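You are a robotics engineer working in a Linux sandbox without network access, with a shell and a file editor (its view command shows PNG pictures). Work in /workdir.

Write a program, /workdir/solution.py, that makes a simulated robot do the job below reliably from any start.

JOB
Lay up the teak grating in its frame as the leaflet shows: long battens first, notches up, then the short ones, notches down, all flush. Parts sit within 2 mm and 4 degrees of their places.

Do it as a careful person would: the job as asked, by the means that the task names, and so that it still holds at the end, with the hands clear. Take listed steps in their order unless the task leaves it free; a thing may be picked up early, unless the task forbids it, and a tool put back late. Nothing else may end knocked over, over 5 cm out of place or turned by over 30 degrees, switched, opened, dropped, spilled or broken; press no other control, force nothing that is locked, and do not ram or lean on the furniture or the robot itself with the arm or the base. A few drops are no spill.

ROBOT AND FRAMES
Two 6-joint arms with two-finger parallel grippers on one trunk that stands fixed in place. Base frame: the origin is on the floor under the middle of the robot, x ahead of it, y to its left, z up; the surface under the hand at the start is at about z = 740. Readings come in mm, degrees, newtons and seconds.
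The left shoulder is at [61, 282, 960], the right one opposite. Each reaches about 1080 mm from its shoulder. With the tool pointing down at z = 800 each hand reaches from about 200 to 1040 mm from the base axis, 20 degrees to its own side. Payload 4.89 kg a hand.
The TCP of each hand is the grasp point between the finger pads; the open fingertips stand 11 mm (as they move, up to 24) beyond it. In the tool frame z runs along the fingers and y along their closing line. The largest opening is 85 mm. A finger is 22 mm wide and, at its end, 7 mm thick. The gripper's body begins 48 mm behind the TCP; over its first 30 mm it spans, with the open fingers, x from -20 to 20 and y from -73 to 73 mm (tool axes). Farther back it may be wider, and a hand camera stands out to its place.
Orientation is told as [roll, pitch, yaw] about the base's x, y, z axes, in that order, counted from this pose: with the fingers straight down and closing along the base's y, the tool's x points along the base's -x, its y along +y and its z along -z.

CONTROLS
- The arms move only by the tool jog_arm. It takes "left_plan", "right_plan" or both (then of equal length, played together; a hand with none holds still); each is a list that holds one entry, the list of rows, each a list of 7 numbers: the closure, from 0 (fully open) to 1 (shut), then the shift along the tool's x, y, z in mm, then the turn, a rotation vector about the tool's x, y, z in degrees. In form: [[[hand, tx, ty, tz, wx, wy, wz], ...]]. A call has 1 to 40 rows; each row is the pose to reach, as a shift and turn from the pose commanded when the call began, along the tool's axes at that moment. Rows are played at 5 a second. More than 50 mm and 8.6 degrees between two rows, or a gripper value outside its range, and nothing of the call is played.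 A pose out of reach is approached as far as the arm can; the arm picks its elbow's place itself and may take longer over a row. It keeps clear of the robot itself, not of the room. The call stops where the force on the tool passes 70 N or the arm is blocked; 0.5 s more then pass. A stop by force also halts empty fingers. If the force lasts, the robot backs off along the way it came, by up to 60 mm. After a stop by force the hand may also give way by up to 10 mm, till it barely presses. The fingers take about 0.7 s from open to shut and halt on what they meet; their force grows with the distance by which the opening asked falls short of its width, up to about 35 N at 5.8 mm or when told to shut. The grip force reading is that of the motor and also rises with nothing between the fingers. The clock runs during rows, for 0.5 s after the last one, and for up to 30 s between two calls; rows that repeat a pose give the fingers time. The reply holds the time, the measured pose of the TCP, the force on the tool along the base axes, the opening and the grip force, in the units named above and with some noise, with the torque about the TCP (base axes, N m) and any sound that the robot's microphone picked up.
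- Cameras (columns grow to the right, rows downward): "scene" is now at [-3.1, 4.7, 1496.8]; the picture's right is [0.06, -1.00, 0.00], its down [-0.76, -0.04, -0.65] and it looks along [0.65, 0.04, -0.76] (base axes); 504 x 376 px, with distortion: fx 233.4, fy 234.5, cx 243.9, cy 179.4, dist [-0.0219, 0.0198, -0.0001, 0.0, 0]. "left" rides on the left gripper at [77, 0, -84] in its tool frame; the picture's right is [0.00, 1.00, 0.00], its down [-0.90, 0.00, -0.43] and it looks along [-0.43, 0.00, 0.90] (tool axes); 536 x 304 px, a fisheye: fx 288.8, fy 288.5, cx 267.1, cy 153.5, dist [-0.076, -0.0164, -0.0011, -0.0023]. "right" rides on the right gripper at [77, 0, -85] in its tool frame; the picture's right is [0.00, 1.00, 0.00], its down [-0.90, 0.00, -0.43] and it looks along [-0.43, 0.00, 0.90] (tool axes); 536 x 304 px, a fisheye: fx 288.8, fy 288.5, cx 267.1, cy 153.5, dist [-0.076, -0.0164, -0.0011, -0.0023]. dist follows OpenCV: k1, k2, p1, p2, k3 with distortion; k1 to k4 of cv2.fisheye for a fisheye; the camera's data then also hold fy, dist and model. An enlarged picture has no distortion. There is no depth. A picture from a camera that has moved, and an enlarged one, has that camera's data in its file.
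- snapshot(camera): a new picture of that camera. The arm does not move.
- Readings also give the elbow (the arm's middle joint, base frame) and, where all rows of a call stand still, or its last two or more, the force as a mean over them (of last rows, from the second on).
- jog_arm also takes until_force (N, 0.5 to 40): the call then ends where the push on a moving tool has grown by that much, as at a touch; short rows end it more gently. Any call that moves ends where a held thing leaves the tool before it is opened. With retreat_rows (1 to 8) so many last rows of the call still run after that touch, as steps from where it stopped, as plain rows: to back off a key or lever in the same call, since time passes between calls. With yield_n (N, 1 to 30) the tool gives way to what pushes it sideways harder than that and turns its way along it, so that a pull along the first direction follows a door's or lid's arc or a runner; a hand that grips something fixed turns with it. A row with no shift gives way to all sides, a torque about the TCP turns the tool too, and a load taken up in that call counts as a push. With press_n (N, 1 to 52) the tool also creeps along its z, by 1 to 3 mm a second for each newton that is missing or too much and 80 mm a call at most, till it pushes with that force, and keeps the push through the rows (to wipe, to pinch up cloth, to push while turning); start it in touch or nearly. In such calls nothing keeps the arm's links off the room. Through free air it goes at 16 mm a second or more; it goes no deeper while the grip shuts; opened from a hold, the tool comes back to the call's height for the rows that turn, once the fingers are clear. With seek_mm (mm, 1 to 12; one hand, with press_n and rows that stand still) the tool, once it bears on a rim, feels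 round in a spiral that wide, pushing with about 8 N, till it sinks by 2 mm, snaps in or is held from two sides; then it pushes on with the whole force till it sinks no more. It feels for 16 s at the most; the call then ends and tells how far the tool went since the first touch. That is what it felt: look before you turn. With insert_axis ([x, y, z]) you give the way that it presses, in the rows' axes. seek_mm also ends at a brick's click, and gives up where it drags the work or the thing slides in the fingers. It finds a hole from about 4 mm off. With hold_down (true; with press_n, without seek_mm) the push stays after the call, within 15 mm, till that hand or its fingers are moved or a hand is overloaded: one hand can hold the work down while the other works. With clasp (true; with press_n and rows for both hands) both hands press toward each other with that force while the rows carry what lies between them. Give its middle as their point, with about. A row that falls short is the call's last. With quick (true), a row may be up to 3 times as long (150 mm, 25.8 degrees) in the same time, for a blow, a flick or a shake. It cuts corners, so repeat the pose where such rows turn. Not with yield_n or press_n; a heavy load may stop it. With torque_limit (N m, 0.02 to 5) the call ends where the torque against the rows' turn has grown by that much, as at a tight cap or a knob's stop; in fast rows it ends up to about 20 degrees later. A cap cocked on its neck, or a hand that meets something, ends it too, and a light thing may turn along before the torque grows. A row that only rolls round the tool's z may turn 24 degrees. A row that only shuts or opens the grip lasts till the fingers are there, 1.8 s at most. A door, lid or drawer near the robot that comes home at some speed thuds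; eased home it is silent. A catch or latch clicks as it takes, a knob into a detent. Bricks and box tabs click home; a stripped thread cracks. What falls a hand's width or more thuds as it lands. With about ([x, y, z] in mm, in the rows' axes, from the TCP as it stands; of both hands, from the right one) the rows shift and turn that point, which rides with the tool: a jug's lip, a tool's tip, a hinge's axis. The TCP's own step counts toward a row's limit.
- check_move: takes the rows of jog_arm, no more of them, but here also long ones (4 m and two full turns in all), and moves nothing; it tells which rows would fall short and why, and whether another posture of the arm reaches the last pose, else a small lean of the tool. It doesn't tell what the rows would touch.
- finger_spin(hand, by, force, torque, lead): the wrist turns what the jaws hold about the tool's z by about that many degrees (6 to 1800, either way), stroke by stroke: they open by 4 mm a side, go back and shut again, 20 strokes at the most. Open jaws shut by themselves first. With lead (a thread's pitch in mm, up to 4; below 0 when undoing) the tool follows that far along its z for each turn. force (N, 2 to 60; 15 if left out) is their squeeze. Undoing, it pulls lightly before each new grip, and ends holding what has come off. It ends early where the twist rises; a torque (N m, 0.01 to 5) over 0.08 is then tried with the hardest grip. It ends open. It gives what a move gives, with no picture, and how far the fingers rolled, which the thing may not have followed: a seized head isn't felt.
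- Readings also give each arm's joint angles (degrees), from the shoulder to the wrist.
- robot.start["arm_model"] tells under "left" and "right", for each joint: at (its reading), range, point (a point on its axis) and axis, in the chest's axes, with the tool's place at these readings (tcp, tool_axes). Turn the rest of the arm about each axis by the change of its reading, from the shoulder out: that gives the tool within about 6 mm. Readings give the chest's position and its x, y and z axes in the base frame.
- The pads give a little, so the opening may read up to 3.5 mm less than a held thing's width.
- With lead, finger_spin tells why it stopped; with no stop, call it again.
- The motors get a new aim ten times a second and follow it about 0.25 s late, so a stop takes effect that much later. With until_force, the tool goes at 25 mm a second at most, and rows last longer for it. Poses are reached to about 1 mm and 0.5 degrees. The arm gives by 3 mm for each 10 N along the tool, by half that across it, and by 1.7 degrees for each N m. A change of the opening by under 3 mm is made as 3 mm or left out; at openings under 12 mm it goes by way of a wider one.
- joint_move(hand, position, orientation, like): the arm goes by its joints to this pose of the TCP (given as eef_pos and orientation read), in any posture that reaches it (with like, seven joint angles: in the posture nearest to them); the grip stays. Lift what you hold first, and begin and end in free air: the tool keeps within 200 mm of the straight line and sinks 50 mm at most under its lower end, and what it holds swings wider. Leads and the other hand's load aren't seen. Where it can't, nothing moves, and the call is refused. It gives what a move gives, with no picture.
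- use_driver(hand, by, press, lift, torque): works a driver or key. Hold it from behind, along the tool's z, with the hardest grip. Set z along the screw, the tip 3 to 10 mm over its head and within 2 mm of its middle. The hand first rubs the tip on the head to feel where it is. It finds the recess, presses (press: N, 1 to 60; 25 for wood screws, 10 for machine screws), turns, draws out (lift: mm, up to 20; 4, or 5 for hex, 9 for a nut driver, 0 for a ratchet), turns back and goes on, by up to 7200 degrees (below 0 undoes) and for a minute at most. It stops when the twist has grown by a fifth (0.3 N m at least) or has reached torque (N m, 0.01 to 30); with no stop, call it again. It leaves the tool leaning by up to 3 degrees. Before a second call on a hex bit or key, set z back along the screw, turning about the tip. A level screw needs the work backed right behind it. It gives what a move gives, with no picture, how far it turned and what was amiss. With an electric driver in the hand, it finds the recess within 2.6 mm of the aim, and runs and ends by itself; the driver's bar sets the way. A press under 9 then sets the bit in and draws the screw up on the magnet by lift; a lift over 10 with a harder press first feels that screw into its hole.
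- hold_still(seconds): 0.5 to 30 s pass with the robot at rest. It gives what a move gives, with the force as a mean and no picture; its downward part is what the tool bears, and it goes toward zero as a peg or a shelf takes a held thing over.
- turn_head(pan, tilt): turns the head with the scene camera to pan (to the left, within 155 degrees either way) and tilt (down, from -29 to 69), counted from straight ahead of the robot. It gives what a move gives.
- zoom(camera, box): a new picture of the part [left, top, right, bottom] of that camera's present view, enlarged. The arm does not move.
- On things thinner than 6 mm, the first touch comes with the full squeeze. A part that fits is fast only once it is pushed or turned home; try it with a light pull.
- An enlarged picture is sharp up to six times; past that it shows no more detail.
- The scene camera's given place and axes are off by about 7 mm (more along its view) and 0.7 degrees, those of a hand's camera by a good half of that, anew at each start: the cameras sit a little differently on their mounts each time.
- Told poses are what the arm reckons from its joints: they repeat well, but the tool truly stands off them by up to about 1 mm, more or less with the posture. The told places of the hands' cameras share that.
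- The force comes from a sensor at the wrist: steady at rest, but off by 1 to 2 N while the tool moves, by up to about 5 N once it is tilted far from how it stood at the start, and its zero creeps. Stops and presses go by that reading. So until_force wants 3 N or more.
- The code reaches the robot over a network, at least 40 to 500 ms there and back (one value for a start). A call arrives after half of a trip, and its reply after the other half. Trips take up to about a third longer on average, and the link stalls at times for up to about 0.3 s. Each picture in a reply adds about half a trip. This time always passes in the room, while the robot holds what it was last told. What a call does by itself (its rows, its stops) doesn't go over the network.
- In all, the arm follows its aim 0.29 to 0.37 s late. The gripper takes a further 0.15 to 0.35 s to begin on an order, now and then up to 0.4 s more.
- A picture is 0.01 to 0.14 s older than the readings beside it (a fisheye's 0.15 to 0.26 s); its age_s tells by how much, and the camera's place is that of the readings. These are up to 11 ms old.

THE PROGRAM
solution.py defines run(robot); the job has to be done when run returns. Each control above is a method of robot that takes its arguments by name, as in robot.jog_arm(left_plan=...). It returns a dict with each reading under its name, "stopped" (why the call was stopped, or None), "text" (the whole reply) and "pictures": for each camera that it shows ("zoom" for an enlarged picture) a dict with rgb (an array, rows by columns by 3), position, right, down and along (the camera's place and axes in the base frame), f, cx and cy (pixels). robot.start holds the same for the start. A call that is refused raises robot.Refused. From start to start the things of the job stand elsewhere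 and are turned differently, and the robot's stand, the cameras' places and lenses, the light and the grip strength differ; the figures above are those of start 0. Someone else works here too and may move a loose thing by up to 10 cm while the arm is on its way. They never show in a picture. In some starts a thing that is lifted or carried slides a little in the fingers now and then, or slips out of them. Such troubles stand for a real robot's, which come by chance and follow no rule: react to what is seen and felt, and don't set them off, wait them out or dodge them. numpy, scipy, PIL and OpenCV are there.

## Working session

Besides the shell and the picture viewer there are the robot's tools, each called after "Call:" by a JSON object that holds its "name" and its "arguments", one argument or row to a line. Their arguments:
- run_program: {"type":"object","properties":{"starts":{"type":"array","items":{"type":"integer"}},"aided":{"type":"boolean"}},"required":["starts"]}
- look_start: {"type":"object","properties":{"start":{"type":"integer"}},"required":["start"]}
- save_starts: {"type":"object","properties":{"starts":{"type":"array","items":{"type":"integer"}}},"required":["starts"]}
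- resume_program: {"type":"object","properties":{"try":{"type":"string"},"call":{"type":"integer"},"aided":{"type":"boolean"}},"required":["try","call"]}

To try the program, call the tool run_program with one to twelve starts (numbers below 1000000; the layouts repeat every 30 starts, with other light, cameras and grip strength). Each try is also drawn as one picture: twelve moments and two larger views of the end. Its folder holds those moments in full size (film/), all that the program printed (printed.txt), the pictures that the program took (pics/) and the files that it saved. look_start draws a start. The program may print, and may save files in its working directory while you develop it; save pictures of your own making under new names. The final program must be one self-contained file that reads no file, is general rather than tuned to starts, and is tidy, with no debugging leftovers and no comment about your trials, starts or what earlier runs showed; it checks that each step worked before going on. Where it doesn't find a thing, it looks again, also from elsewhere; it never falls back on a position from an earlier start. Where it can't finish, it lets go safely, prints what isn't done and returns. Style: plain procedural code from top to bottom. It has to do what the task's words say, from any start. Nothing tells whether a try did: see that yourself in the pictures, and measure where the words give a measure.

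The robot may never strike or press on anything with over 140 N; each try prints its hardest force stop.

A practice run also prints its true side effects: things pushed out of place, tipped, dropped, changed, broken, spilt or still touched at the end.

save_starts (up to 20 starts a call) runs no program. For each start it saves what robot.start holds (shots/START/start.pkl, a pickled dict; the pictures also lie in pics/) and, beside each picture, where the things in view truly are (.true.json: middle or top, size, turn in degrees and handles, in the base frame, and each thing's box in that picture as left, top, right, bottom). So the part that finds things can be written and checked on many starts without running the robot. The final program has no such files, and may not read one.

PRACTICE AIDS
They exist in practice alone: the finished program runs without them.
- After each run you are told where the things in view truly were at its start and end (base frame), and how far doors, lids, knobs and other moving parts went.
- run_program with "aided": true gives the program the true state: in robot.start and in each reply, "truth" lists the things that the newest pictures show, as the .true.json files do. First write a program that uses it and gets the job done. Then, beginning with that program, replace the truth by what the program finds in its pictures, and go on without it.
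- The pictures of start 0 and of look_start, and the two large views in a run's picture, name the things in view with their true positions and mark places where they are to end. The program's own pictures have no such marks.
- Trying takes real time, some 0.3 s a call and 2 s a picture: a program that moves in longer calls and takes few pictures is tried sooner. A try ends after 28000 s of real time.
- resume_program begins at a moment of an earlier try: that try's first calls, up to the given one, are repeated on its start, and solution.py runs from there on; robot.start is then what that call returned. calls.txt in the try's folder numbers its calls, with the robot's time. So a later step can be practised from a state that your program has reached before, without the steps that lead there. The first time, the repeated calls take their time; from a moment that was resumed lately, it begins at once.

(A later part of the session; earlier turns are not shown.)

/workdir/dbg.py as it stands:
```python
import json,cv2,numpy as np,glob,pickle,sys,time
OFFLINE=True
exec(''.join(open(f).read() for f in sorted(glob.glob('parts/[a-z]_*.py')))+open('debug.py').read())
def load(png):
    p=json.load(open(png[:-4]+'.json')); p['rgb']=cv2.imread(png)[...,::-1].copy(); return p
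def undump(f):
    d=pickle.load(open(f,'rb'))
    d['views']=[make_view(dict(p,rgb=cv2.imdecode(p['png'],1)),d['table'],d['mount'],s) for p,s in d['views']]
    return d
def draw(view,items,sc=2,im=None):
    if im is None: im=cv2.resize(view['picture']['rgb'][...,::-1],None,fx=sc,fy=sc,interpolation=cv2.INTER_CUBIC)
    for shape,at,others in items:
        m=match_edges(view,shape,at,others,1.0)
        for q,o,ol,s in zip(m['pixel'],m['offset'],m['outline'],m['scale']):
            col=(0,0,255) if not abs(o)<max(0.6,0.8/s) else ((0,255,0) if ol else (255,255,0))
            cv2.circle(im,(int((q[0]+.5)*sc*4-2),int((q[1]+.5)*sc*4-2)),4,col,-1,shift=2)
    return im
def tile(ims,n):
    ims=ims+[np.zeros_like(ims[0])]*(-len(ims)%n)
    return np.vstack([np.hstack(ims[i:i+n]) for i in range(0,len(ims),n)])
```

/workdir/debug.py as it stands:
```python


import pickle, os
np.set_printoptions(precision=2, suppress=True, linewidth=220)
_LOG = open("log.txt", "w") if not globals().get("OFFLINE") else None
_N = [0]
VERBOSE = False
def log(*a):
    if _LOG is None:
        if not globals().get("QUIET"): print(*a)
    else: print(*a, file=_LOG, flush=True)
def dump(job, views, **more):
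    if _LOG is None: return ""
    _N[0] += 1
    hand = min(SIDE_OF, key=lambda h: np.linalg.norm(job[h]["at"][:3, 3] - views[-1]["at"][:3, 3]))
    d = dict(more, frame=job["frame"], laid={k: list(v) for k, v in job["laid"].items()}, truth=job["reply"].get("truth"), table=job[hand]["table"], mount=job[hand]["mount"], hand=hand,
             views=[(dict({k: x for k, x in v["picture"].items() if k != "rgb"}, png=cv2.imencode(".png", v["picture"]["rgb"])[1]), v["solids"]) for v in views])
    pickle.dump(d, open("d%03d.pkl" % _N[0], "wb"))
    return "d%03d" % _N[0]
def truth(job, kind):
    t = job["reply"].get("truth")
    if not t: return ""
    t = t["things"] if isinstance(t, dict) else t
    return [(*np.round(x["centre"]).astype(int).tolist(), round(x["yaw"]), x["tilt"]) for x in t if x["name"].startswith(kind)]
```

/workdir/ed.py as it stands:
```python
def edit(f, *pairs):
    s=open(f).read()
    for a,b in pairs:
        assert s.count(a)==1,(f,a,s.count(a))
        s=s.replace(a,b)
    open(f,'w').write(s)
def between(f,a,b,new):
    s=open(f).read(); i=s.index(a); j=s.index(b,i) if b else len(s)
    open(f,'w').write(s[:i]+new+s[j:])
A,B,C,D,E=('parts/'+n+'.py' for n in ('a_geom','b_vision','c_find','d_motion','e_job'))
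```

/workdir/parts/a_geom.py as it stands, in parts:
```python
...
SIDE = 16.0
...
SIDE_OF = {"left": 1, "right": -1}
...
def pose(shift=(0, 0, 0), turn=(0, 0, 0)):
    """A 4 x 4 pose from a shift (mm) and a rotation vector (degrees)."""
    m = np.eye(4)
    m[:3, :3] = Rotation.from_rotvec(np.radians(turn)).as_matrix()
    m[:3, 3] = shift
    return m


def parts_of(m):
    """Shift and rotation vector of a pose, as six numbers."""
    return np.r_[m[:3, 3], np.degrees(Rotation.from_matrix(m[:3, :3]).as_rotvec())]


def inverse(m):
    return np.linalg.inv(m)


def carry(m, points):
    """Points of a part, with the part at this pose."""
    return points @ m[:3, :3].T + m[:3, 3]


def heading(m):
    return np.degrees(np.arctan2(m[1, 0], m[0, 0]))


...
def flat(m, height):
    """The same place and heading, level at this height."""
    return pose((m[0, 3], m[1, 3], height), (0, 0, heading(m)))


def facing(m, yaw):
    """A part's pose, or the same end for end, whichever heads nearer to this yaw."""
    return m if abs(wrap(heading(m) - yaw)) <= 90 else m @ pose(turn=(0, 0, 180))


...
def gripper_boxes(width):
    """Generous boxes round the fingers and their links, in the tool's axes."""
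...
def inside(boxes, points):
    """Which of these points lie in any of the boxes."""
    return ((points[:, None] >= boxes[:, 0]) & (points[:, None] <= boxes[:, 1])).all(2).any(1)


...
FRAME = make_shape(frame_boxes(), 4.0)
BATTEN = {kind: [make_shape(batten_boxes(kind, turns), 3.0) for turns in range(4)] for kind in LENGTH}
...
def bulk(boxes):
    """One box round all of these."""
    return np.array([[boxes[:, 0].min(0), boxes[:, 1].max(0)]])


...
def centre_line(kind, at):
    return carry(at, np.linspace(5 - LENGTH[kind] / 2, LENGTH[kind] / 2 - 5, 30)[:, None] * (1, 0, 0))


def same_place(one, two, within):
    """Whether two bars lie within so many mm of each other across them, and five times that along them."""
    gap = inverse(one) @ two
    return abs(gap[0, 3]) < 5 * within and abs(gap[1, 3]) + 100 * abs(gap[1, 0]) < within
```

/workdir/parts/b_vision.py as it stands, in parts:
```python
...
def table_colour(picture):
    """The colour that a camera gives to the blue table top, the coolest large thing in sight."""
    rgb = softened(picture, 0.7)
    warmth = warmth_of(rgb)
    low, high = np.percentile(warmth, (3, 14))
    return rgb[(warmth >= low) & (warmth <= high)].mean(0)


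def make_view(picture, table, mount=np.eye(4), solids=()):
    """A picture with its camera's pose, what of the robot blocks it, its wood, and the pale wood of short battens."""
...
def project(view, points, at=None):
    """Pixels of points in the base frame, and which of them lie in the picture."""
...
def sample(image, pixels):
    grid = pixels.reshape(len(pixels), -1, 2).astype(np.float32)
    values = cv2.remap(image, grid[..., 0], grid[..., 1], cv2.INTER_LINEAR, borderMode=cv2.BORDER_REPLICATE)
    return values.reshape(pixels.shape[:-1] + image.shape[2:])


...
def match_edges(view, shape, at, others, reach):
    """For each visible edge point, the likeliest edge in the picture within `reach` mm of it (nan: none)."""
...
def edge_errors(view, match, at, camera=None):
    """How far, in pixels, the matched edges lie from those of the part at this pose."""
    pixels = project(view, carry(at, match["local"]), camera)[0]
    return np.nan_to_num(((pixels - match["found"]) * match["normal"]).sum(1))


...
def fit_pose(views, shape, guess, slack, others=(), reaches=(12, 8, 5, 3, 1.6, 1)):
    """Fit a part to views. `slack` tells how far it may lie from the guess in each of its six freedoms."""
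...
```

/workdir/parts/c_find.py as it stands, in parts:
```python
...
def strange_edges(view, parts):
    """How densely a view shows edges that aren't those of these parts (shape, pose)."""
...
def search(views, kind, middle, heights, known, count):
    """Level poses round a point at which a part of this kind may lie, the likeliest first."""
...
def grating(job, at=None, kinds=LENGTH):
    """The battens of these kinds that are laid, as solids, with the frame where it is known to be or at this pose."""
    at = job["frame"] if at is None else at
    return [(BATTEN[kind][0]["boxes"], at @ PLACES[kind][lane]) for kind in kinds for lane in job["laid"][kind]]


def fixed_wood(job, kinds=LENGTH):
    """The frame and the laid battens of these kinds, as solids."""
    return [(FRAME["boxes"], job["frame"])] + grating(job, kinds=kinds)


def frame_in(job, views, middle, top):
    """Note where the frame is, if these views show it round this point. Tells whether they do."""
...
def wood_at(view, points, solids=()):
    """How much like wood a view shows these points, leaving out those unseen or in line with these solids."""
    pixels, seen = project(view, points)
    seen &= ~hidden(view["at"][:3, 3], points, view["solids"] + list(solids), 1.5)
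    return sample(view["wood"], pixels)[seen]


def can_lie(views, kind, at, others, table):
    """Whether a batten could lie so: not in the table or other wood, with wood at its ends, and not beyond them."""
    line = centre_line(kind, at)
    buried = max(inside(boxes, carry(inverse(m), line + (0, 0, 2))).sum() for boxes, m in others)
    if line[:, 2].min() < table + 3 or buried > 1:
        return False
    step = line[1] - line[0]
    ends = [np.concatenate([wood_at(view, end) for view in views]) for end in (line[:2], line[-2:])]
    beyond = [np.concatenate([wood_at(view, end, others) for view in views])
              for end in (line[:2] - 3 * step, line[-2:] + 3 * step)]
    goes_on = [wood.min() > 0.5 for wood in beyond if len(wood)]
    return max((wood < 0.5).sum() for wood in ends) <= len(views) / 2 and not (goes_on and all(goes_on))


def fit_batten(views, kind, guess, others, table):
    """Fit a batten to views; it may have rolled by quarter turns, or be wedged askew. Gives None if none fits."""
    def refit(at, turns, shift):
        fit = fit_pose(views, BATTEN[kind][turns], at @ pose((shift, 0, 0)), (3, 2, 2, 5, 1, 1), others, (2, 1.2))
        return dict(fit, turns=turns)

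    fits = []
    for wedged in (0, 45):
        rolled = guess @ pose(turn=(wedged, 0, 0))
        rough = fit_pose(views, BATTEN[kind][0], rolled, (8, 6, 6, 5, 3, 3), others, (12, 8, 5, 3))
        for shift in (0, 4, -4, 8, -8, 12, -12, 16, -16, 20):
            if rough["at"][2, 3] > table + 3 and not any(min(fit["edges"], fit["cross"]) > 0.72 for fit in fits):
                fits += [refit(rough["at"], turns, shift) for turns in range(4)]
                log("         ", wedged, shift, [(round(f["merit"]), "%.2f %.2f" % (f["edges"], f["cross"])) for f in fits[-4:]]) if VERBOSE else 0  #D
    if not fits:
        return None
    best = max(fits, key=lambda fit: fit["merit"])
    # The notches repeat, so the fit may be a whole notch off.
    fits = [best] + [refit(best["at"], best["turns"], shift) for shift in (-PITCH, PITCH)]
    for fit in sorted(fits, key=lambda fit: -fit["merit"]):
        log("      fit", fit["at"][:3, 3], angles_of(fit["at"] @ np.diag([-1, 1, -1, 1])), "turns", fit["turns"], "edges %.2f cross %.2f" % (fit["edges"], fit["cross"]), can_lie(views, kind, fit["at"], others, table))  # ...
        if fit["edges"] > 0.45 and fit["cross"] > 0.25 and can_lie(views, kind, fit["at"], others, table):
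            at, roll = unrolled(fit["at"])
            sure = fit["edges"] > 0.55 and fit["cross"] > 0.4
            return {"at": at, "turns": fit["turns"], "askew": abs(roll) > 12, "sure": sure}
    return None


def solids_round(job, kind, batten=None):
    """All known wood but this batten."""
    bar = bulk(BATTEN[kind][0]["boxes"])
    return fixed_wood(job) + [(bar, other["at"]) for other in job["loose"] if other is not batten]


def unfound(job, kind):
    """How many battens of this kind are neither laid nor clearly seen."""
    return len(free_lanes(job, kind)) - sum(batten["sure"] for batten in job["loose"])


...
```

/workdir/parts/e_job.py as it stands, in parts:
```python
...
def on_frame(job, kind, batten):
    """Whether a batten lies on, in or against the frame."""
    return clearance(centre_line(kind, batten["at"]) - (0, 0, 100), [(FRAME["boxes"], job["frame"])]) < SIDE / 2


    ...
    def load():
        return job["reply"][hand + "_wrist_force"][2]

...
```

```bash
cd /workdir && ls runs/022_start135 runs/022_start135/film; ls runs/022_start135/pics | wc -l; head -30 runs/022_start135/calls.txt | cut -c1-200; for r in runs/022_*; do echo $r $(grep -c "left the tool" $r/calls.txt) $(grep -c snapshot $r/calls.txt) "$(cat $r/printed.txt)"; done
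```

```text
runs/022_start135:
calls.txt
film
film.png
pics
printed.txt
solution.py

runs/022_start135/film:
00_0s.png
01_53s.png
02_95s.png
03_157s.png
04_222s.png
05_354s.png
06_496s.png
07_771s.png
08_961s.png
09_1267s.png
10_1504s.png
11_1794s.png
408
1 1.9 s jog_arm
2 4.5 s jog_arm
3 4.6 s snapshot
4 7.7 s jog_arm
5 10.8 s jog_arm
6 12.2 s jog_arm
7 15.2 s jog_arm
8 15.3 s snapshot
9 18.3 s jog_arm
10 18.4 s snapshot
11 20.5 s jog_arm
12 20.6 s snapshot
13 23.6 s jog_arm
14 23.7 s snapshot
15 27.5 s jog_arm
16 30.8 s jog_arm
17 30.9 s snapshot
18 34.0 s jog_arm
19 37.2 s jog_arm
20 38.6 s jog_arm
21 41.5 s jog_arm
22 41.6 s snapshot
23 44.7 s jog_arm
24 44.8 s snapshot
25 46.8 s jog_arm
26 47.0 s snapshot
27 50.0 s jog_arm
28 50.1 s snapshot
29 53.4 s jog_arm
30 53.5 s snapshot
runs/022_start120 0 49 
runs/022_start124 0 60 
runs/022_start126 0 55 
runs/022_start129 0 55 
runs/022_start131 0 134 
runs/022_start133 0 53 
runs/022_start135 0 201 
runs/022_start137 0 49 
```

View /workdir/runs/022_start135/film.png

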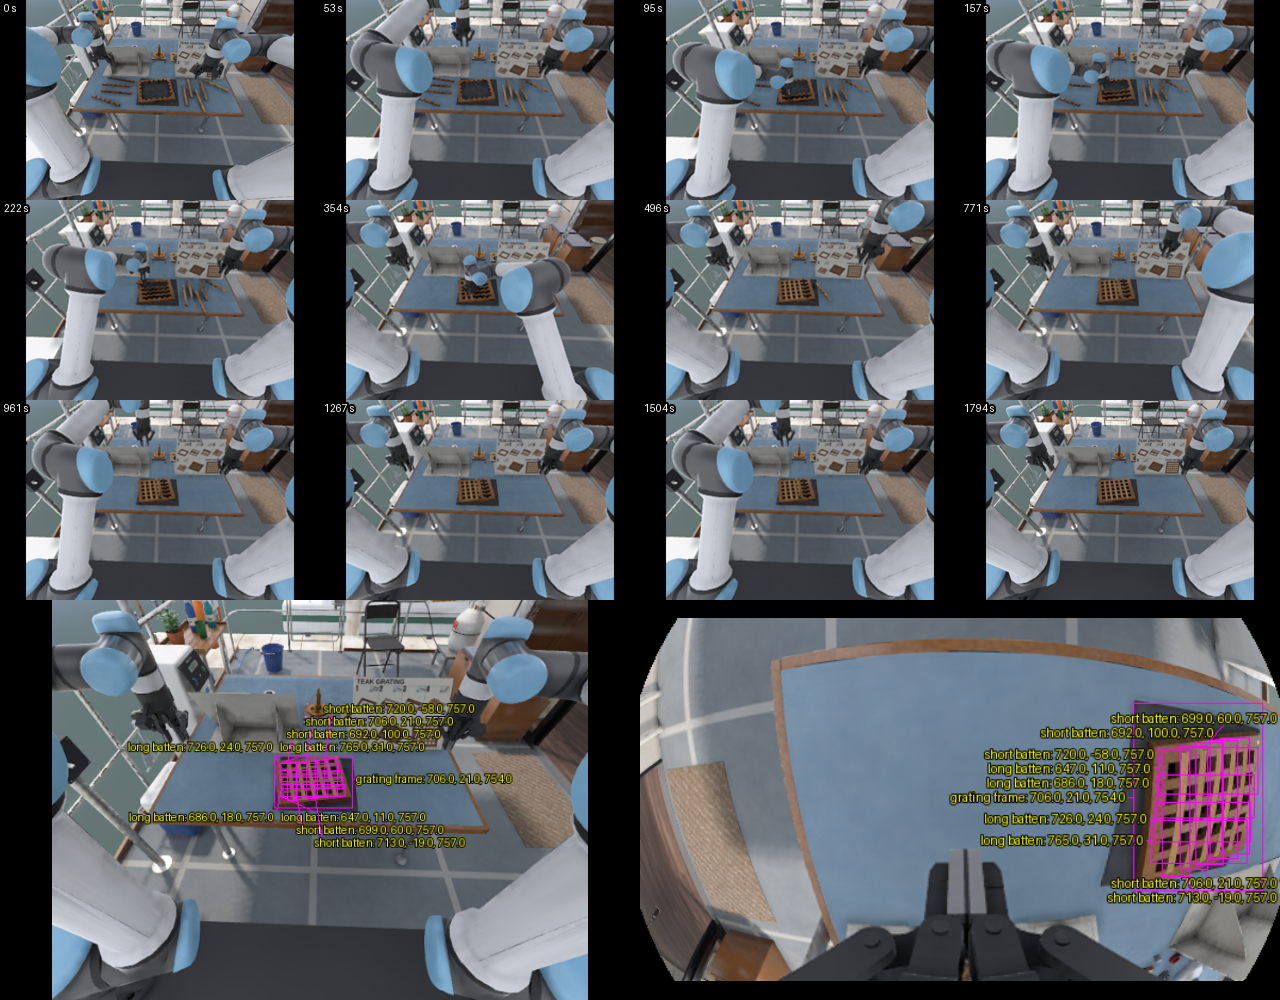

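```bash
cd /workdir && cat > t20.py <<'EOF'
import sys,glob,json,cv2,numpy as np
r=sys.argv[1]
T=[(int(l.split()[0]),float(l.split()[1])) for l in open(r+'/calls.txt') if 'snapshot' in l]
P=[p for p in sorted(glob.glob(r+'/pics/*.png')) if not p.split('/')[-1].startswith('000')]
if len(sys.argv)==2:
    for i,(p,t) in enumerate(zip(P,T)):
        j=json.load(open(p[:-4]+'.json')); print(i,t,p.split('/')[-1],np.round(j['position']).astype(int))
else:
    ims=[]
    for i in map(int,sys.argv[3:]):
        im=cv2.imread(P[i]); cv2.putText(im,f'{i} {T[i][1]:.0f}s',(5,20),0,0.7,(0,255,255),2); ims.append(im)
    n=int(sys.argv[2]); ims+=[ims[0]*0]*(-len(ims)%n)
    cv2.imwrite('view/m.png',np.vstack([np.hstack(ims[i:i+n]) for i in range(0,len(ims),n)]))
EOF
python t20.py runs/022_start135 | sed -n '40,210p' | awk '{printf "%s %s %s %s%s%s %s | ", $1,$2,$3,$5,$6,$7,$8; if(NR%4==0) print ""}' | sed 's/.png//g; s/[0-9]*_//g'
```

```text
39 (190, 371.9) [493-337 904] | 40 (197, 385.7) [564-3892]  | 41 (213, 424.2) [600-293 944] | 42 (215, 426.2) [602-373 903] | 
43 (222, 438.0) [569-42891]  | 44 (236, 471.0) [642-537 941] | 45 (238, 472.9) [708-584 901] | 46 (248, 491.5) [689-49 1200] | 
47 (250, 493.7) [519-50 1200] | 48 (252, 496.4) [519-349 1202] | 49 (254, 498.6) [689-349 1201] | 50 (256, 503.6) [555-185 944] | 
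51 (258, 505.5) [592-256 905] | 52 (270, 527.9) [58160967]  | 53 (272, 529.7) [594-19927]  | 54 (275, 536.4) [690-50 1201] | 
55 (277, 538.6) [520-50 1201] | 56 (279, 541.4) [519-350 1201] | 57 (281, 543.6) [689-350 1200] | 58 (284, 574.4) [69091 1199] | 
59 (286, 576.6) [52091 1198] | 60 (288, 579.3) [520391 1200] | 61 (290, 581.5) [689391 1199] | 62 (293, 610.5) [54975966]  | 
63 (295, 612.2) [554-5926]  | 64 (297, 617.1) [689-50 1200] | 65 (299, 619.3) [519-50 1200] | 66 (301, 622.1) [518-350 1200] | 
67 (303, 624.2) [688-349 1200] | 68 (306, 653.5) [69091 1198] | 69 (308, 655.6) [52091 1198] | 70 (310, 658.5) [519390 1199] | 
71 (312, 660.6) [689390 1199] | 72 (314, 683.1) [54041968]  | 73 (316, 684.9) [559-36928]  | 74 (319, 693.3) [688-50 1200] | 
75 (321, 695.5) [518-50 1200] | 76 (323, 698.2) [518-349 1200] | 77 (325, 700.4) [688-349 1200] | 78 (328, 734.1) [68990 1199] | 
79 (330, 736.3) [51992 1199] | 80 (332, 739.1) [520391 1198] | 81 (334, 741.3) [689391 1199] | 82 (337, 763.7) [6631 1150] | 
83 (339, 765.8) [4930 1151] | 84 (341, 768.6) [494-300 1150] | 85 (343, 770.7) [664-300 1150] | 86 (346, 802.4) [66440 1149] | 
87 (348, 804.5) [49642 1149] | 88 (350, 807.4) [495342 1149] | 89 (352, 809.5) [664342 1149] | 90 (355, 842.3) [63850 1100] | 
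91 (357, 844.5) [46850 1100] | 92 (359, 847.2) [468-250 1100] | 93 (361, 849.4) [639-249 1100] | 94 (364, 875.1) [640-10 1099] | 
95 (366, 877.3) [470-10 1098] | 96 (368, 880.1) [470291 1098] | 97 (370, 882.4) [640292 1098] | 98 (373, 914.5) [822-401 940] | 
99 (375, 916.5) [889-359 902] | 100 (377, 922.0) [689-49 1200] | 101 (379, 924.2) [519-49 1200] | 102 (381, 926.9) [519-350 1200] | 
103 (383, 929.1) [689-349 1200] | 104 (386, 961.4) [69091 1198] | 105 (388, 963.6) [52091 1200] | 106 (390, 966.4) [521391 1199] | 
107 (392, 968.5) [691390 1199] | 108 (394, 989.2) [57851968]  | 109 (396, 991.0) [598-27927]  | 110 (399, 999.5) [688-49 1200] | 
111 (401, 1001.7) [518-50 1200] | 112 (403, 1004.4) [519-350 1200] | 113 (405, 1006.6) [689-350 1201] | 114 (408, 1035.5) [68991 1199] | 
115 (410, 1037.7) [52091 1199] | 116 (412, 1040.4) [520391 1199] | 117 (414, 1042.6) [690391 1199] | 118 (417, 1068.6) [427-603 952] | 
119 (419, 1070.5) [507-602 912] | 120 (421, 1075.3) [687-50 1200] | 121 (423, 1077.5) [518-50 1200] | 122 (425, 1080.2) [518-351 1200] | 
123 (427, 1082.4) [688-350 1200] | 124 (430, 1116.1) [69090 1198] | 125 (432, 1118.2) [52090 1199] | 126 (434, 1121.2) [520391 1198] | 
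127 (436, 1123.4) [690391 1199] | 128 (438, 1149.1) [59855969]  | 129 (440, 1150.9) [618-22929]  | 130 (443, 1159.4) [688-49 1200] | 
131 (445, 1161.5) [518-50 1200] | 132 (447, 1164.3) [518-350 1200] | 133 (449, 1166.5) [688-349 1200] | 134 (452, 1197.7) [69091 1199] | 
135 (454, 1199.8) [52191 1199] | 136 (456, 1202.6) [520391 1199] | 137 (458, 1204.7) [690390 1199] | 138 (461, 1230.1) [6640 1150] | 
139 (463, 1232.3) [4940 1150] | 140 (465, 1235.0) [493-300 1150] | 141 (467, 1237.2) [663-300 1150] | 142 (470, 1270.4) [66541 1149] | 
143 (472, 1272.6) [49541 1149] | 144 (474, 1275.3) [495341 1149] | 145 (476, 1277.5) [664341 1149] | 146 (479, 1309.1) [424-373 963] | 
147 (481, 1311.1) [504-372 922] | 148 (483, 1315.3) [689-50 1200] | 149 (485, 1317.5) [519-49 1200] | 150 (487, 1320.2) [518-350 1200] | 
151 (489, 1322.4) [688-350 1200] | 152 (492, 1355.1) [69091 1198] | 153 (494, 1357.2) [52091 1198] | 154 (496, 1360.0) [519391 1199] | 
155 (498, 1362.1) [689391 1199] | 156 (501, 1388.8) [427-361 952] | 157 (503, 1390.8) [506-361 912] | 158 (505, 1395.1) [689-50 1200] | 
159 (507, 1397.2) [518-50 1200] | 160 (509, 1400.0) [518-349 1200] | 161 (511, 1402.1) [688-350 1200] | 162 (514, 1429.7) [69090 1199] | 
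163 (516, 1432.0) [52090 1199] | 164 (518, 1434.8) [520391 1199] | 165 (520, 1437.0) [689390 1199] | 166 (523, 1461.2) [59081967]  | 
167 (525, 1462.9) [5921927]  | 168 (527, 1467.7) [689-50 1201] | 169 (529, 1469.8) [519-50 1201] | 170 (531, 1472.5) [519-350 1200] | 
171 (533, 1474.7) [689-350 1200] | 172 (536, 1504.0) [68990 1198] | 173 (538, 1506.2) [52091 1199] | 174 (540, 1508.9) [520391 1199] | 
175 (542, 1511.1) [689390 1199] | 176 (545, 1535.5) [753-111 956] | 177 (547, 1537.5) [832-99916]  | 178 (555, 1553.5) [687-50 1201] | 
179 (557, 1555.7) [518-49 1199] | 180 (559, 1558.4) [517-350 1200] | 181 (561, 1560.6) [687-350 1200] | 182 (564, 1590.5) [69091 1199] | 
183 (566, 1592.7) [52091 1199] | 184 (568, 1595.4) [520391 1199] | 185 (570, 1597.6) [690391 1199] | 186 (573, 1623.5) [6641 1151] | 
187 (575, 1625.7) [4940 1151] | 188 (577, 1628.5) [494-300 1150] | 189 (579, 1630.6) [664-300 1151] | 190 (582, 1665.8) [66541 1150] | 
191 (584, 1668.0) [49540 1149] | 192 (586, 1670.8) [496341 1149] | 193 (588, 1672.9) [665340 1149] | 194 (590, 1699.0) [65670969]  | 
195 (592, 1700.8) [676-6929]  | 196 (615, 1745.9) [507-132 944] | 197 (617, 1747.9) [507-213 903] | 198 (624, 1758.4) [537-90891]  | 
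199 (638, 1790.7) [56022 1161] | 200 (639, 1791.2) [56022 1161] | 
```

```bash
cd /workdir && python t20.py runs/022_start135 3 47 50 51 52 53 55 62 63 73 109 194 195
```

```text
(no output)
```

View /workdir/view/m.png

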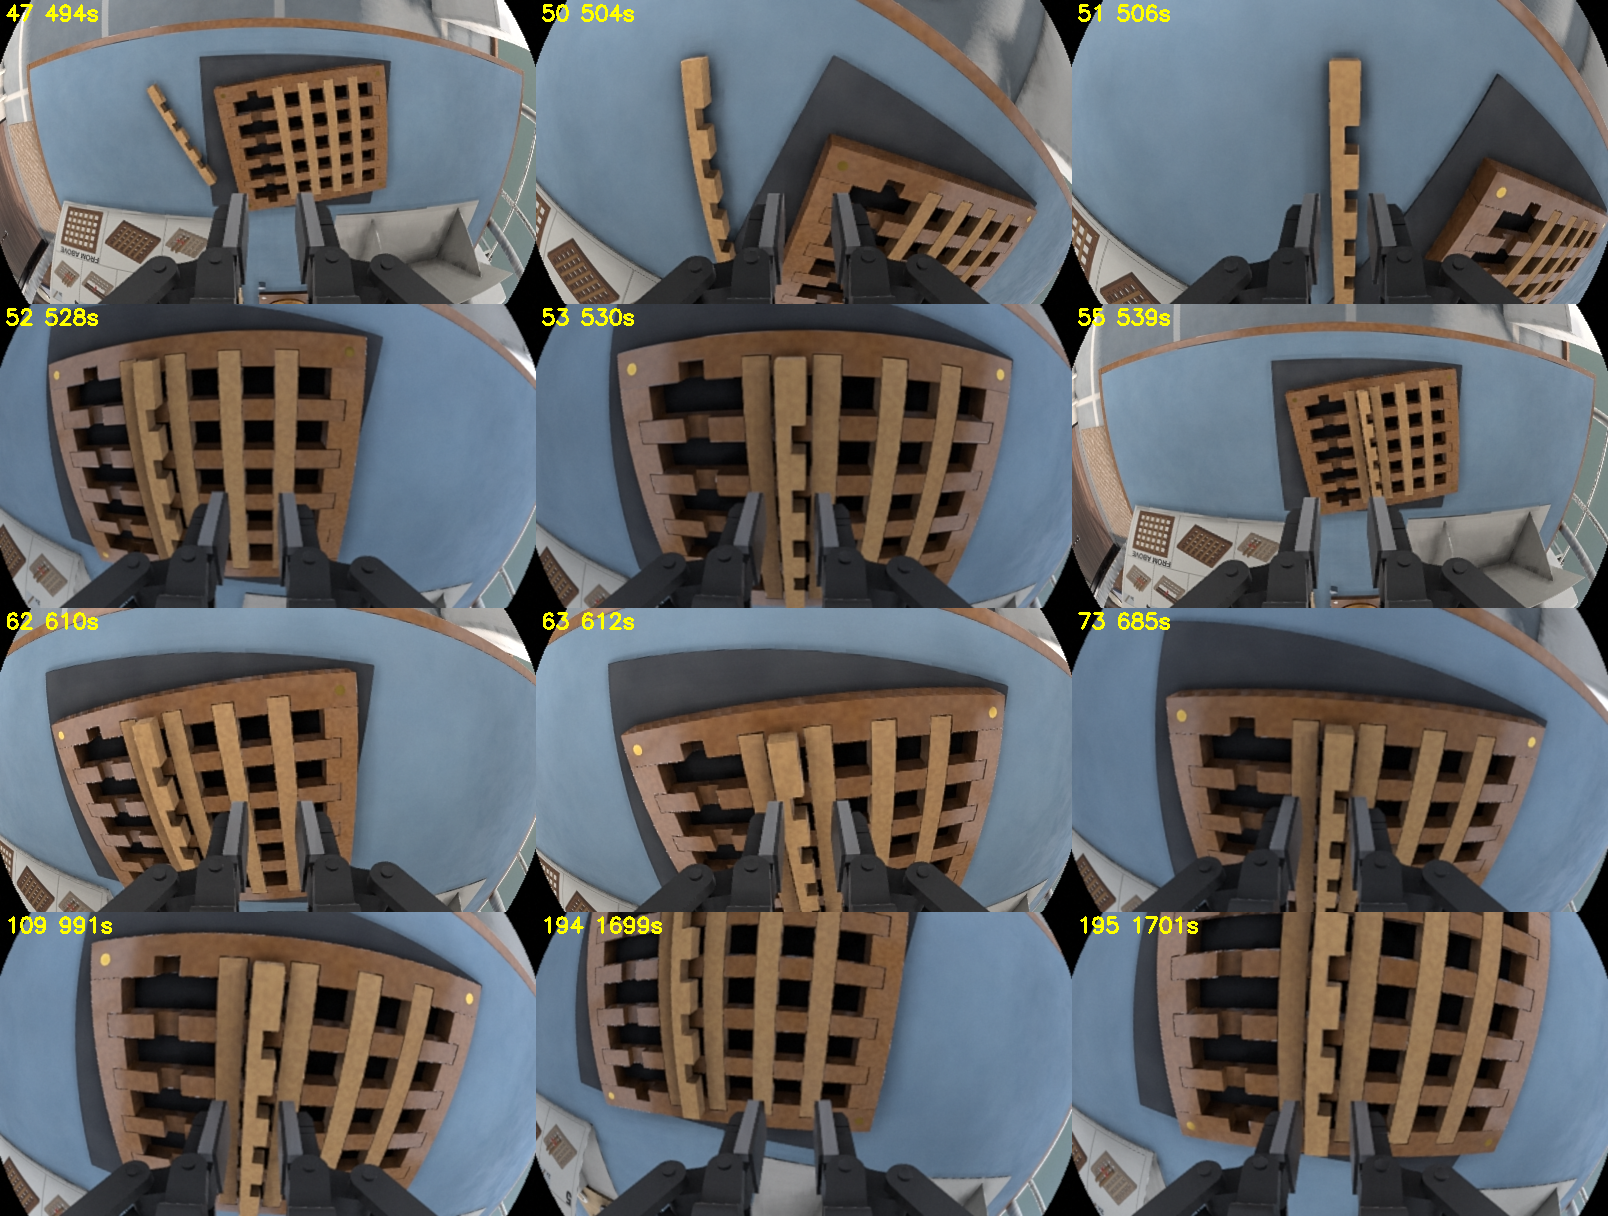

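```bash
cd /workdir && cat > replay.py <<'EOF'
exec(open('dbg.py').read())
_d=undump('runs/019_start106/d002.pkl'); _v=_d['views'][0]
CAM2TOOL=inverse(_v['told'])@_v['solids'][0][1]
def open_run(r,frame):
    P=[p for p in sorted(glob.glob(r+'/pics/*.png')) if not p.split('/')[-1].startswith('000')]
    R={'P':P,'table':{h:table_colour(load(f'{r}/pics/000_{h}.png')) for h in SIDE_OF},'mount':{h:np.eye(4) for h in SIDE_OF}}
    for h,idx in (('right',range(1,5)),('left',range(6,10))):
        views=[rview(R,i) for i in idx]
        fits=[fit_pose([v],FRAME,frame,(20,20,8,1,1,4),(),(14,10,6,3,1.6,1)) for v in views]
        ms=[match_edges(v,FRAME,f['at'],(),1.0) for v,f in zip(views,fits)]
        err=lambda x:np.concatenate([edge_errors(v,m,pose((x[6],x[7],765),(0,0,x[8])),v['told']@pose(x[:3],x[3:6])) for v,m in zip(views,ms)])
        x=least_squares(err,np.r_[np.zeros(6),fits[0]['at'][:2,3],heading(fits[0]['at'])],loss='soft_l1').x
        R['mount'][h]=pose(x[:3],x[3:6])
    return R
def rview(R,i,width=22):
    h='left' if 'left' in R['P'][i] else 'right'
    v=make_view(load(R['P'][i]),R['table'][h],R['mount'][h]); v['solids']=[(gripper_boxes(width),v['told']@CAM2TOOL)]
    return v
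EOF
cat > t21.py <<'EOF'
exec(open('replay.py').read())
frame=pose((706,21,765),(0,0,-80.5))
R=open_run('runs/022_start135',frame)
job={'frame':frame,'laid':{'long':[0,1,2,3],'short':[0,1,2,3]},'loose':[]}
vs=[rview(R,i) for i in (52,53)]
f=fit_pose(vs,FRAME,frame,(5,5,1,.3,.3,2),grating(job),(5,3,1.6,1)); job['frame']=flat(f['at'],765); print(f['at'][:3,3],heading(f['at']),f['edges'])
guess=job['frame']@pose((20,0,8),(0,0,90))
VERBOSE=True
b=fit_batten(vs,'short',guess,fixed_wood(job),740); print(b)
ims=[]
for t in range(4):
    ft=fit_pose(vs,BATTEN['short'][t],guess,(3,2,2,5,1,1),fixed_wood(job),(2,1.2)); print(t,parts_of(inverse(guess)@ft['at']),ft['edges'],ft['cross'],ft['merit'])
    if t==1: ims+=[draw(v,[(BATTEN['short'][t],ft['at'],fixed_wood(job))],sc=3)[50:,300:1200] for v in vs]
cv2.imwrite('view/m.png',tile(ims,2))
EOF
python t21.py
```

```text
[704.96  21.47 764.79] -80.29027088578083 0.7206068268015171
          0 0 [(186, '0.76 0.58'), (240, '0.81 0.77'), (166, '0.65 0.57'), (142, '0.61 0.19')]
      fit [709.52   1.39 773.07] [1.8 0.1 9.6] turns 1 edges 0.81 cross 0.77 False
      fit [670.11  -5.25 773.03] [ 2.32 -0.01  9.65] turns 1 edges 0.64 cross 0.58 False
      fit [748.79   8.05 773.11] [1.98 0.06 9.6 ] turns 1 edges 0.73 cross 0.54 False
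None
0 [-0.47 -0.55 -0.08  1.95 -0.05 -0.11] 0.7612456747404844 0.5789473684210527 185.5
1 [ 1.11 -0.56  0.07  1.8   0.1  -0.11] 0.8076923076923077 0.7710843373493976 240.5
2 [ 1.13 -0.68  0.17  0.    0.15 -0.1 ] 0.6522988505747126 0.5730337078651685 166.5
3 [ 1.42 -0.58  0.53  0.61  0.01 -0.13] 0.6142433234421365 0.1917808219178082 142.0
```

View /workdir/view/m.png

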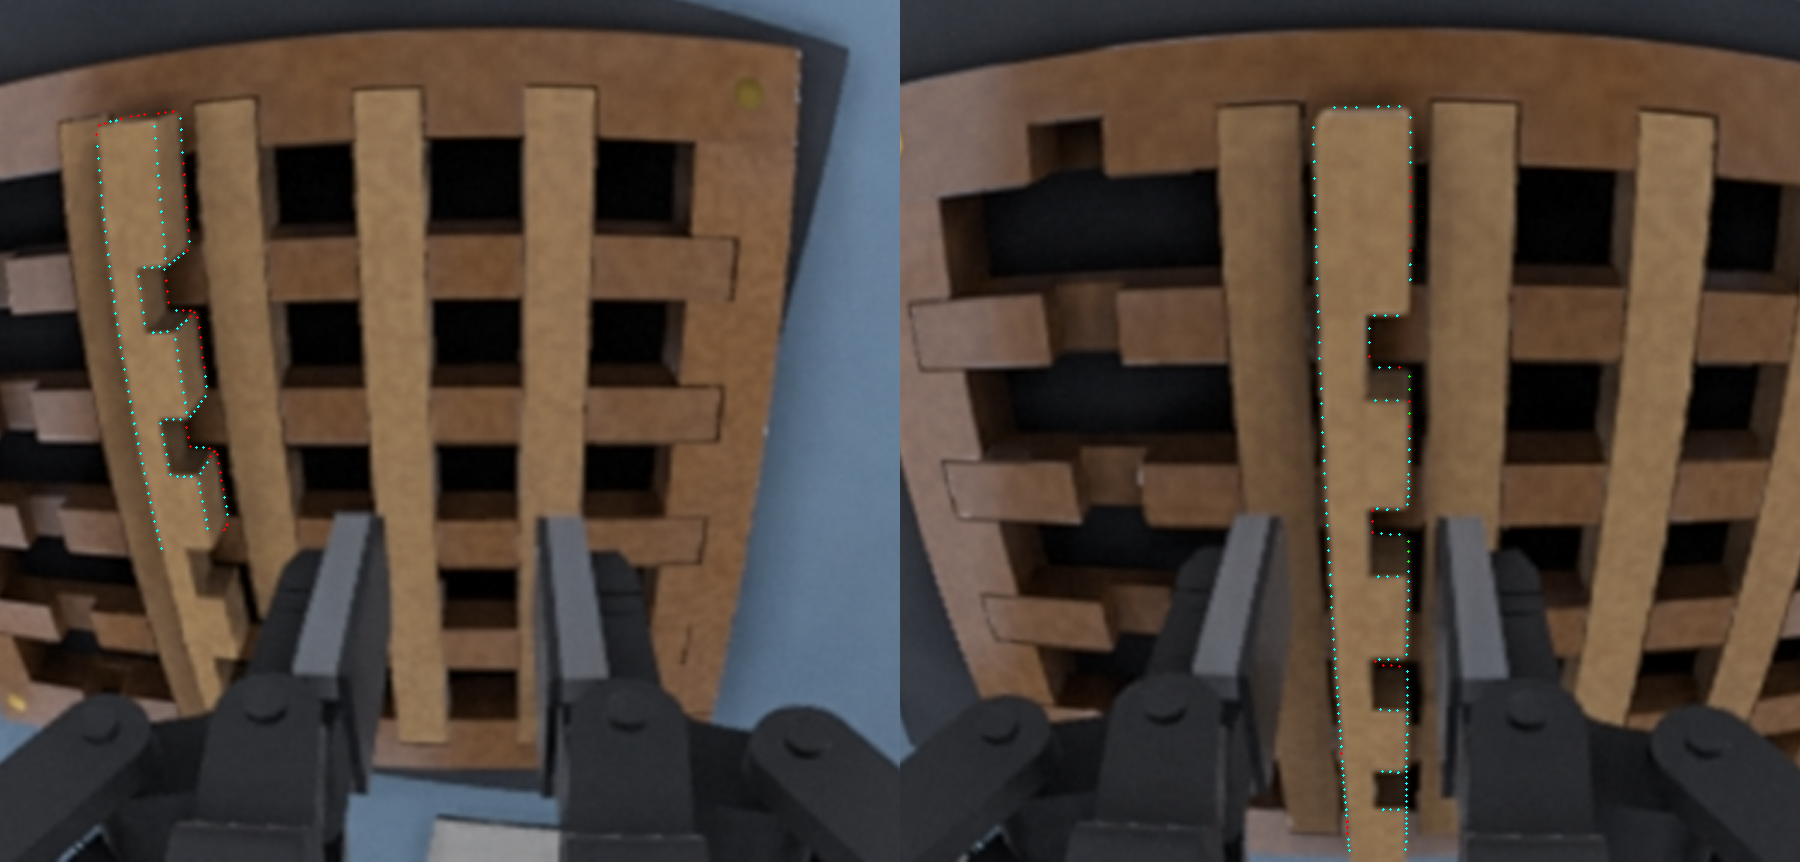

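```bash
cd /workdir && cat > t21.py <<'EOF'
exec(open('replay.py').read())
frame=pose((705,21.4,765),(0,0,-80.3))
R=open_run('runs/022_start135',frame)
job={'frame':frame,'laid':{'long':[0,1,2,3],'short':[0,1,2,3]},'loose':[]}
at=pose((709.5,1.4,773),(0,0,9.6)); others=fixed_wood(job)
for idx in ((52,53),(54,55,56,57),(58,59,60,61)):
    views=[rview(R,i) for i in idx]
    line=centre_line('short',at); step=line[1]-line[0]
    print(idx,max(inside(boxes, carry(inverse(m), line + (0, 0, 2))).sum() for boxes, m in others),
      [np.concatenate([wood_at(view, end) for view in views]) for end in (line[:2], line[-2:])],
      [np.concatenate([wood_at(view, end, others) for view in views]) for end in (line[:2] - 3 * step, line[-2:] + 3 * step)])
EOF
python t21.py; python t20.py runs/022_start135 3 98 99 118 119 146 147 176 177 166
```

```text
(52, 53) 0 [array([1., 1., 1., 1.], dtype=float32), array([1., 1.], dtype=float32)] [array([1., 1.], dtype=float32), array([], dtype=float32)]
(54, 55, 56, 57) 0 [array([1., 1., 1., 1., 1., 1.], dtype=float32), array([1., 1., 1., 1., 1., 1.], dtype=float32)] [array([0.23], dtype=float32), array([0.  , 0.53, 0.  , 0.  ], dtype=float32)]
(58, 59, 60, 61) 0 [array([1., 1., 1., 1., 1., 1.], dtype=float32), array([1., 1., 1., 1., 1., 1.], dtype=float32)] [array([0.47, 0.13], dtype=float32), array([0., 0.], dtype=float32)]
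```

View /workdir/view/m.png

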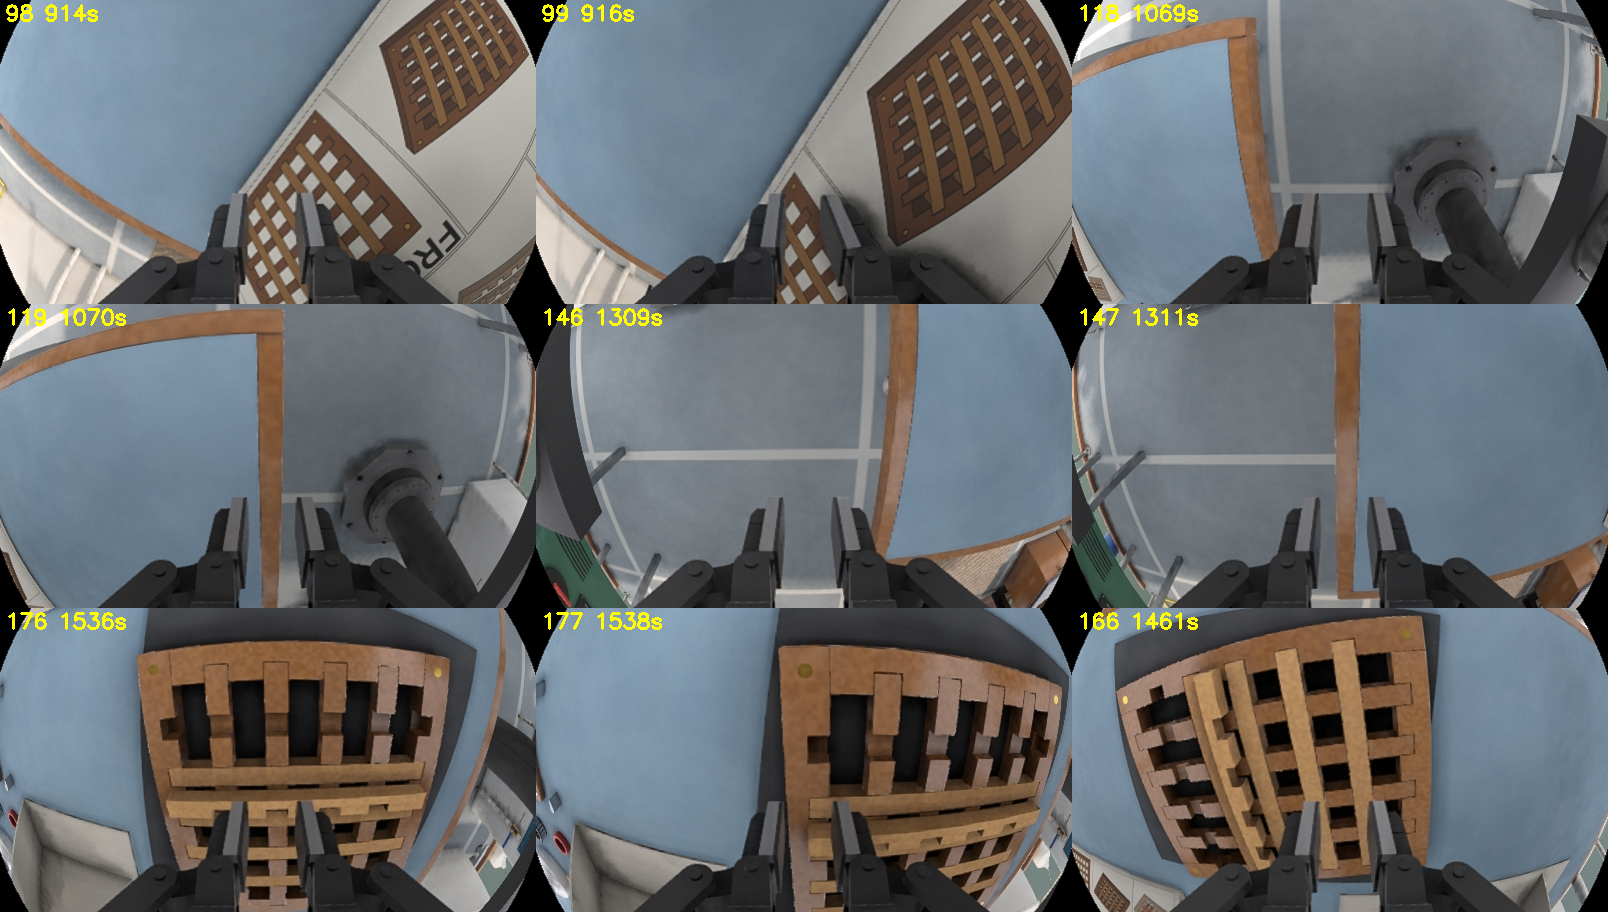

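```bash
cd /workdir && cat > /tmp/e.py <<'EOF'
exec(open('ed.py').read())
edit(C,
('''    beyond = [np.concatenate([wood_at(view, end, others) for view in views])
''','''    known = [(bulk(boxes) + [[-4], [4]], m) for boxes, m in others]
    beyond = [np.concatenate([wood_at(view, end, known) for view in views])
'''),
('''            return {"at": at, "turns": fit["turns"], "askew": abs(roll) > 12, "sure": sure}
''','''            _LAST[:] = [fit]  #D
            return {"at": at, "turns": fit["turns"], "askew": abs(roll) > 12, "sure": sure}
'''))
EOF
python /tmp/e.py; echo "_LAST = []" >> debug.py
cat > cases.py <<'EOF'
exec(open('replay.py').read())
def survey_cases(which):
    """yield name, views, kind, middle, table, job, truths[(x,y,z,yaw)]"""
    if '135' in which:
        frame=pose((705,21.4,765),(0,0,-80.3)); R=open_run('runs/022_start135',frame)
        for i in (54,58,64,68,82,86,90,94,100,104,110,138,142,186,190):
            views=[rview(R,j) for j in range(i,i+4)]; s=1 if 'left' in R['P'][i] else -1
            job={'frame':frame,'laid':{'long':[0,1,2,3],'short':[0,1,2,3]},'loose':[]}
            frame_in(job,views,frame[:3,3],765)
            yield f'135:{i}',views,'short',frame[:3,3]+(0,210*s,0),740,job,[(709.5,1.4,773,9.6)]
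    for r in which:
        if not r.startswith('runs'): continue
        for l in open(r+'/log.txt'):
            if l.startswith('survey'):
                f=l.split()[-1]; d=undump(f'{r}/{f}.pkl'); t=d['truth']; t=t['things'] if isinstance(t,dict) else t
                yield f'{r[5:]}:{f}',d['views'],d['kind'],d['middle'],d.get('top',765)-25,{'frame':d['frame'],'laid':d['laid'],'loose':[]},[(*x['centre'],x['yaw']) for x in t or [] if x['name'].startswith(d['kind'])]
def error(at,truths):
    best=(999,999,999)
    for x,y,z,yaw in truths:
        t=pose((x,y,z),(0,0,yaw)); g=inverse(t)@facing(at,yaw)
        e=(abs(g[0,3]),np.hypot(g[1,3],g[2,3]),abs(heading(g)))
        if e[0]/4+e[1]+2*e[2]<best[0]/4+best[1]+2*best[2]: best=e
    return np.array(best)
EOF
cat > t22.py <<'EOF'
exec(open('cases.py').read())
QUIET=True
for name,views,kind,middle,table,job,truths in survey_cases(sys.argv[1:]):
    known = {"dark": fixed_wood(job, ["long"]), "pale": grating(job, kinds=["short"])}
    parts = [(FRAME, job["frame"])] + [(BATTEN["long"][0], at) for _, at in grating(job, kinds=["long"])]
    views = [dict(view, strange=strange_edges(view, parts)) for view in views]
    for n,guess in enumerate(search(views, kind, middle, table + SIDE / 2 + np.array([0, 13, 25]), known, unfound(job, kind) + (8 if '135' in name else 3))):
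        b=fit_batten(views, kind, guess, solids_round(job, kind), table)
        eg=error(guess,truths)
        if b is None:
            if eg[1]<12 and eg[2]<6 and not any(same_place(o['at'],guess,12) for o in job['loose']): print(name,n,'MISS',guess[:3,3],eg,flush=True)
            continue
        e=error(b['at'],truths); f=_LAST[0]; ok=e[0]<10 and e[1]<6 and e[2]<3
        line=centre_line(kind,b['at'])
        pale=np.concatenate([sample(v['pale'],p)[s] for v in views for p,s in [project(v,line)]]).mean()
        print(name,n,kind,'TRUE ' if ok else 'FALSE','on' if on_frame(job,kind,b) else 'off','%.2f %.2f %4d pale %.2f'%(f['edges'],f['cross'],f['merit'],pale),b['at'][:3,3].round(),round(heading(b['at'])),'t',b['turns'],'askew' if b['askew'] else '',e.round(),flush=True)
        if b['sure']: job['loose'].append(b)
EOF
(python t22.py 135 > /tmp/a.txt 2>&1 & timeout 560 python t22.py runs/021_start104 runs/020_start113 > /tmp/b.txt 2>&1; wait); cat /tmp/a.txt
```

```text
135:58 1 short FALSE on 0.47 0.69  159 pale 0.64 [709.   5. 771.] 4 t 2  [0. 4. 5.]
135:58 2 short TRUE  on 0.66 0.86  410 pale 0.91 [710.  -0. 773.] 12 t 1  [0. 2. 2.]
135:68 1 MISS [717.7    6.74 773.  ] [8.98 3.9  5.6 ]
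135:68 2 short TRUE  on 0.64 0.72  380 pale 0.93 [710.   0. 775.] 11 t 1  [1. 2. 1.]
135:90 6 short FALSE off 0.47 0.33   58 pale 0.03 [ 955. -464.  749.] 122 t 3 askew [164. 500.  68.]
135:104 1 MISS [714.71   6.53 773.  ] [5.99 4.19 5.6 ]
135:104 2 short FALSE on 0.57 0.73  321 pale 0.87 [710.   1. 774.] 13 t 1  [0. 1. 3.]
```

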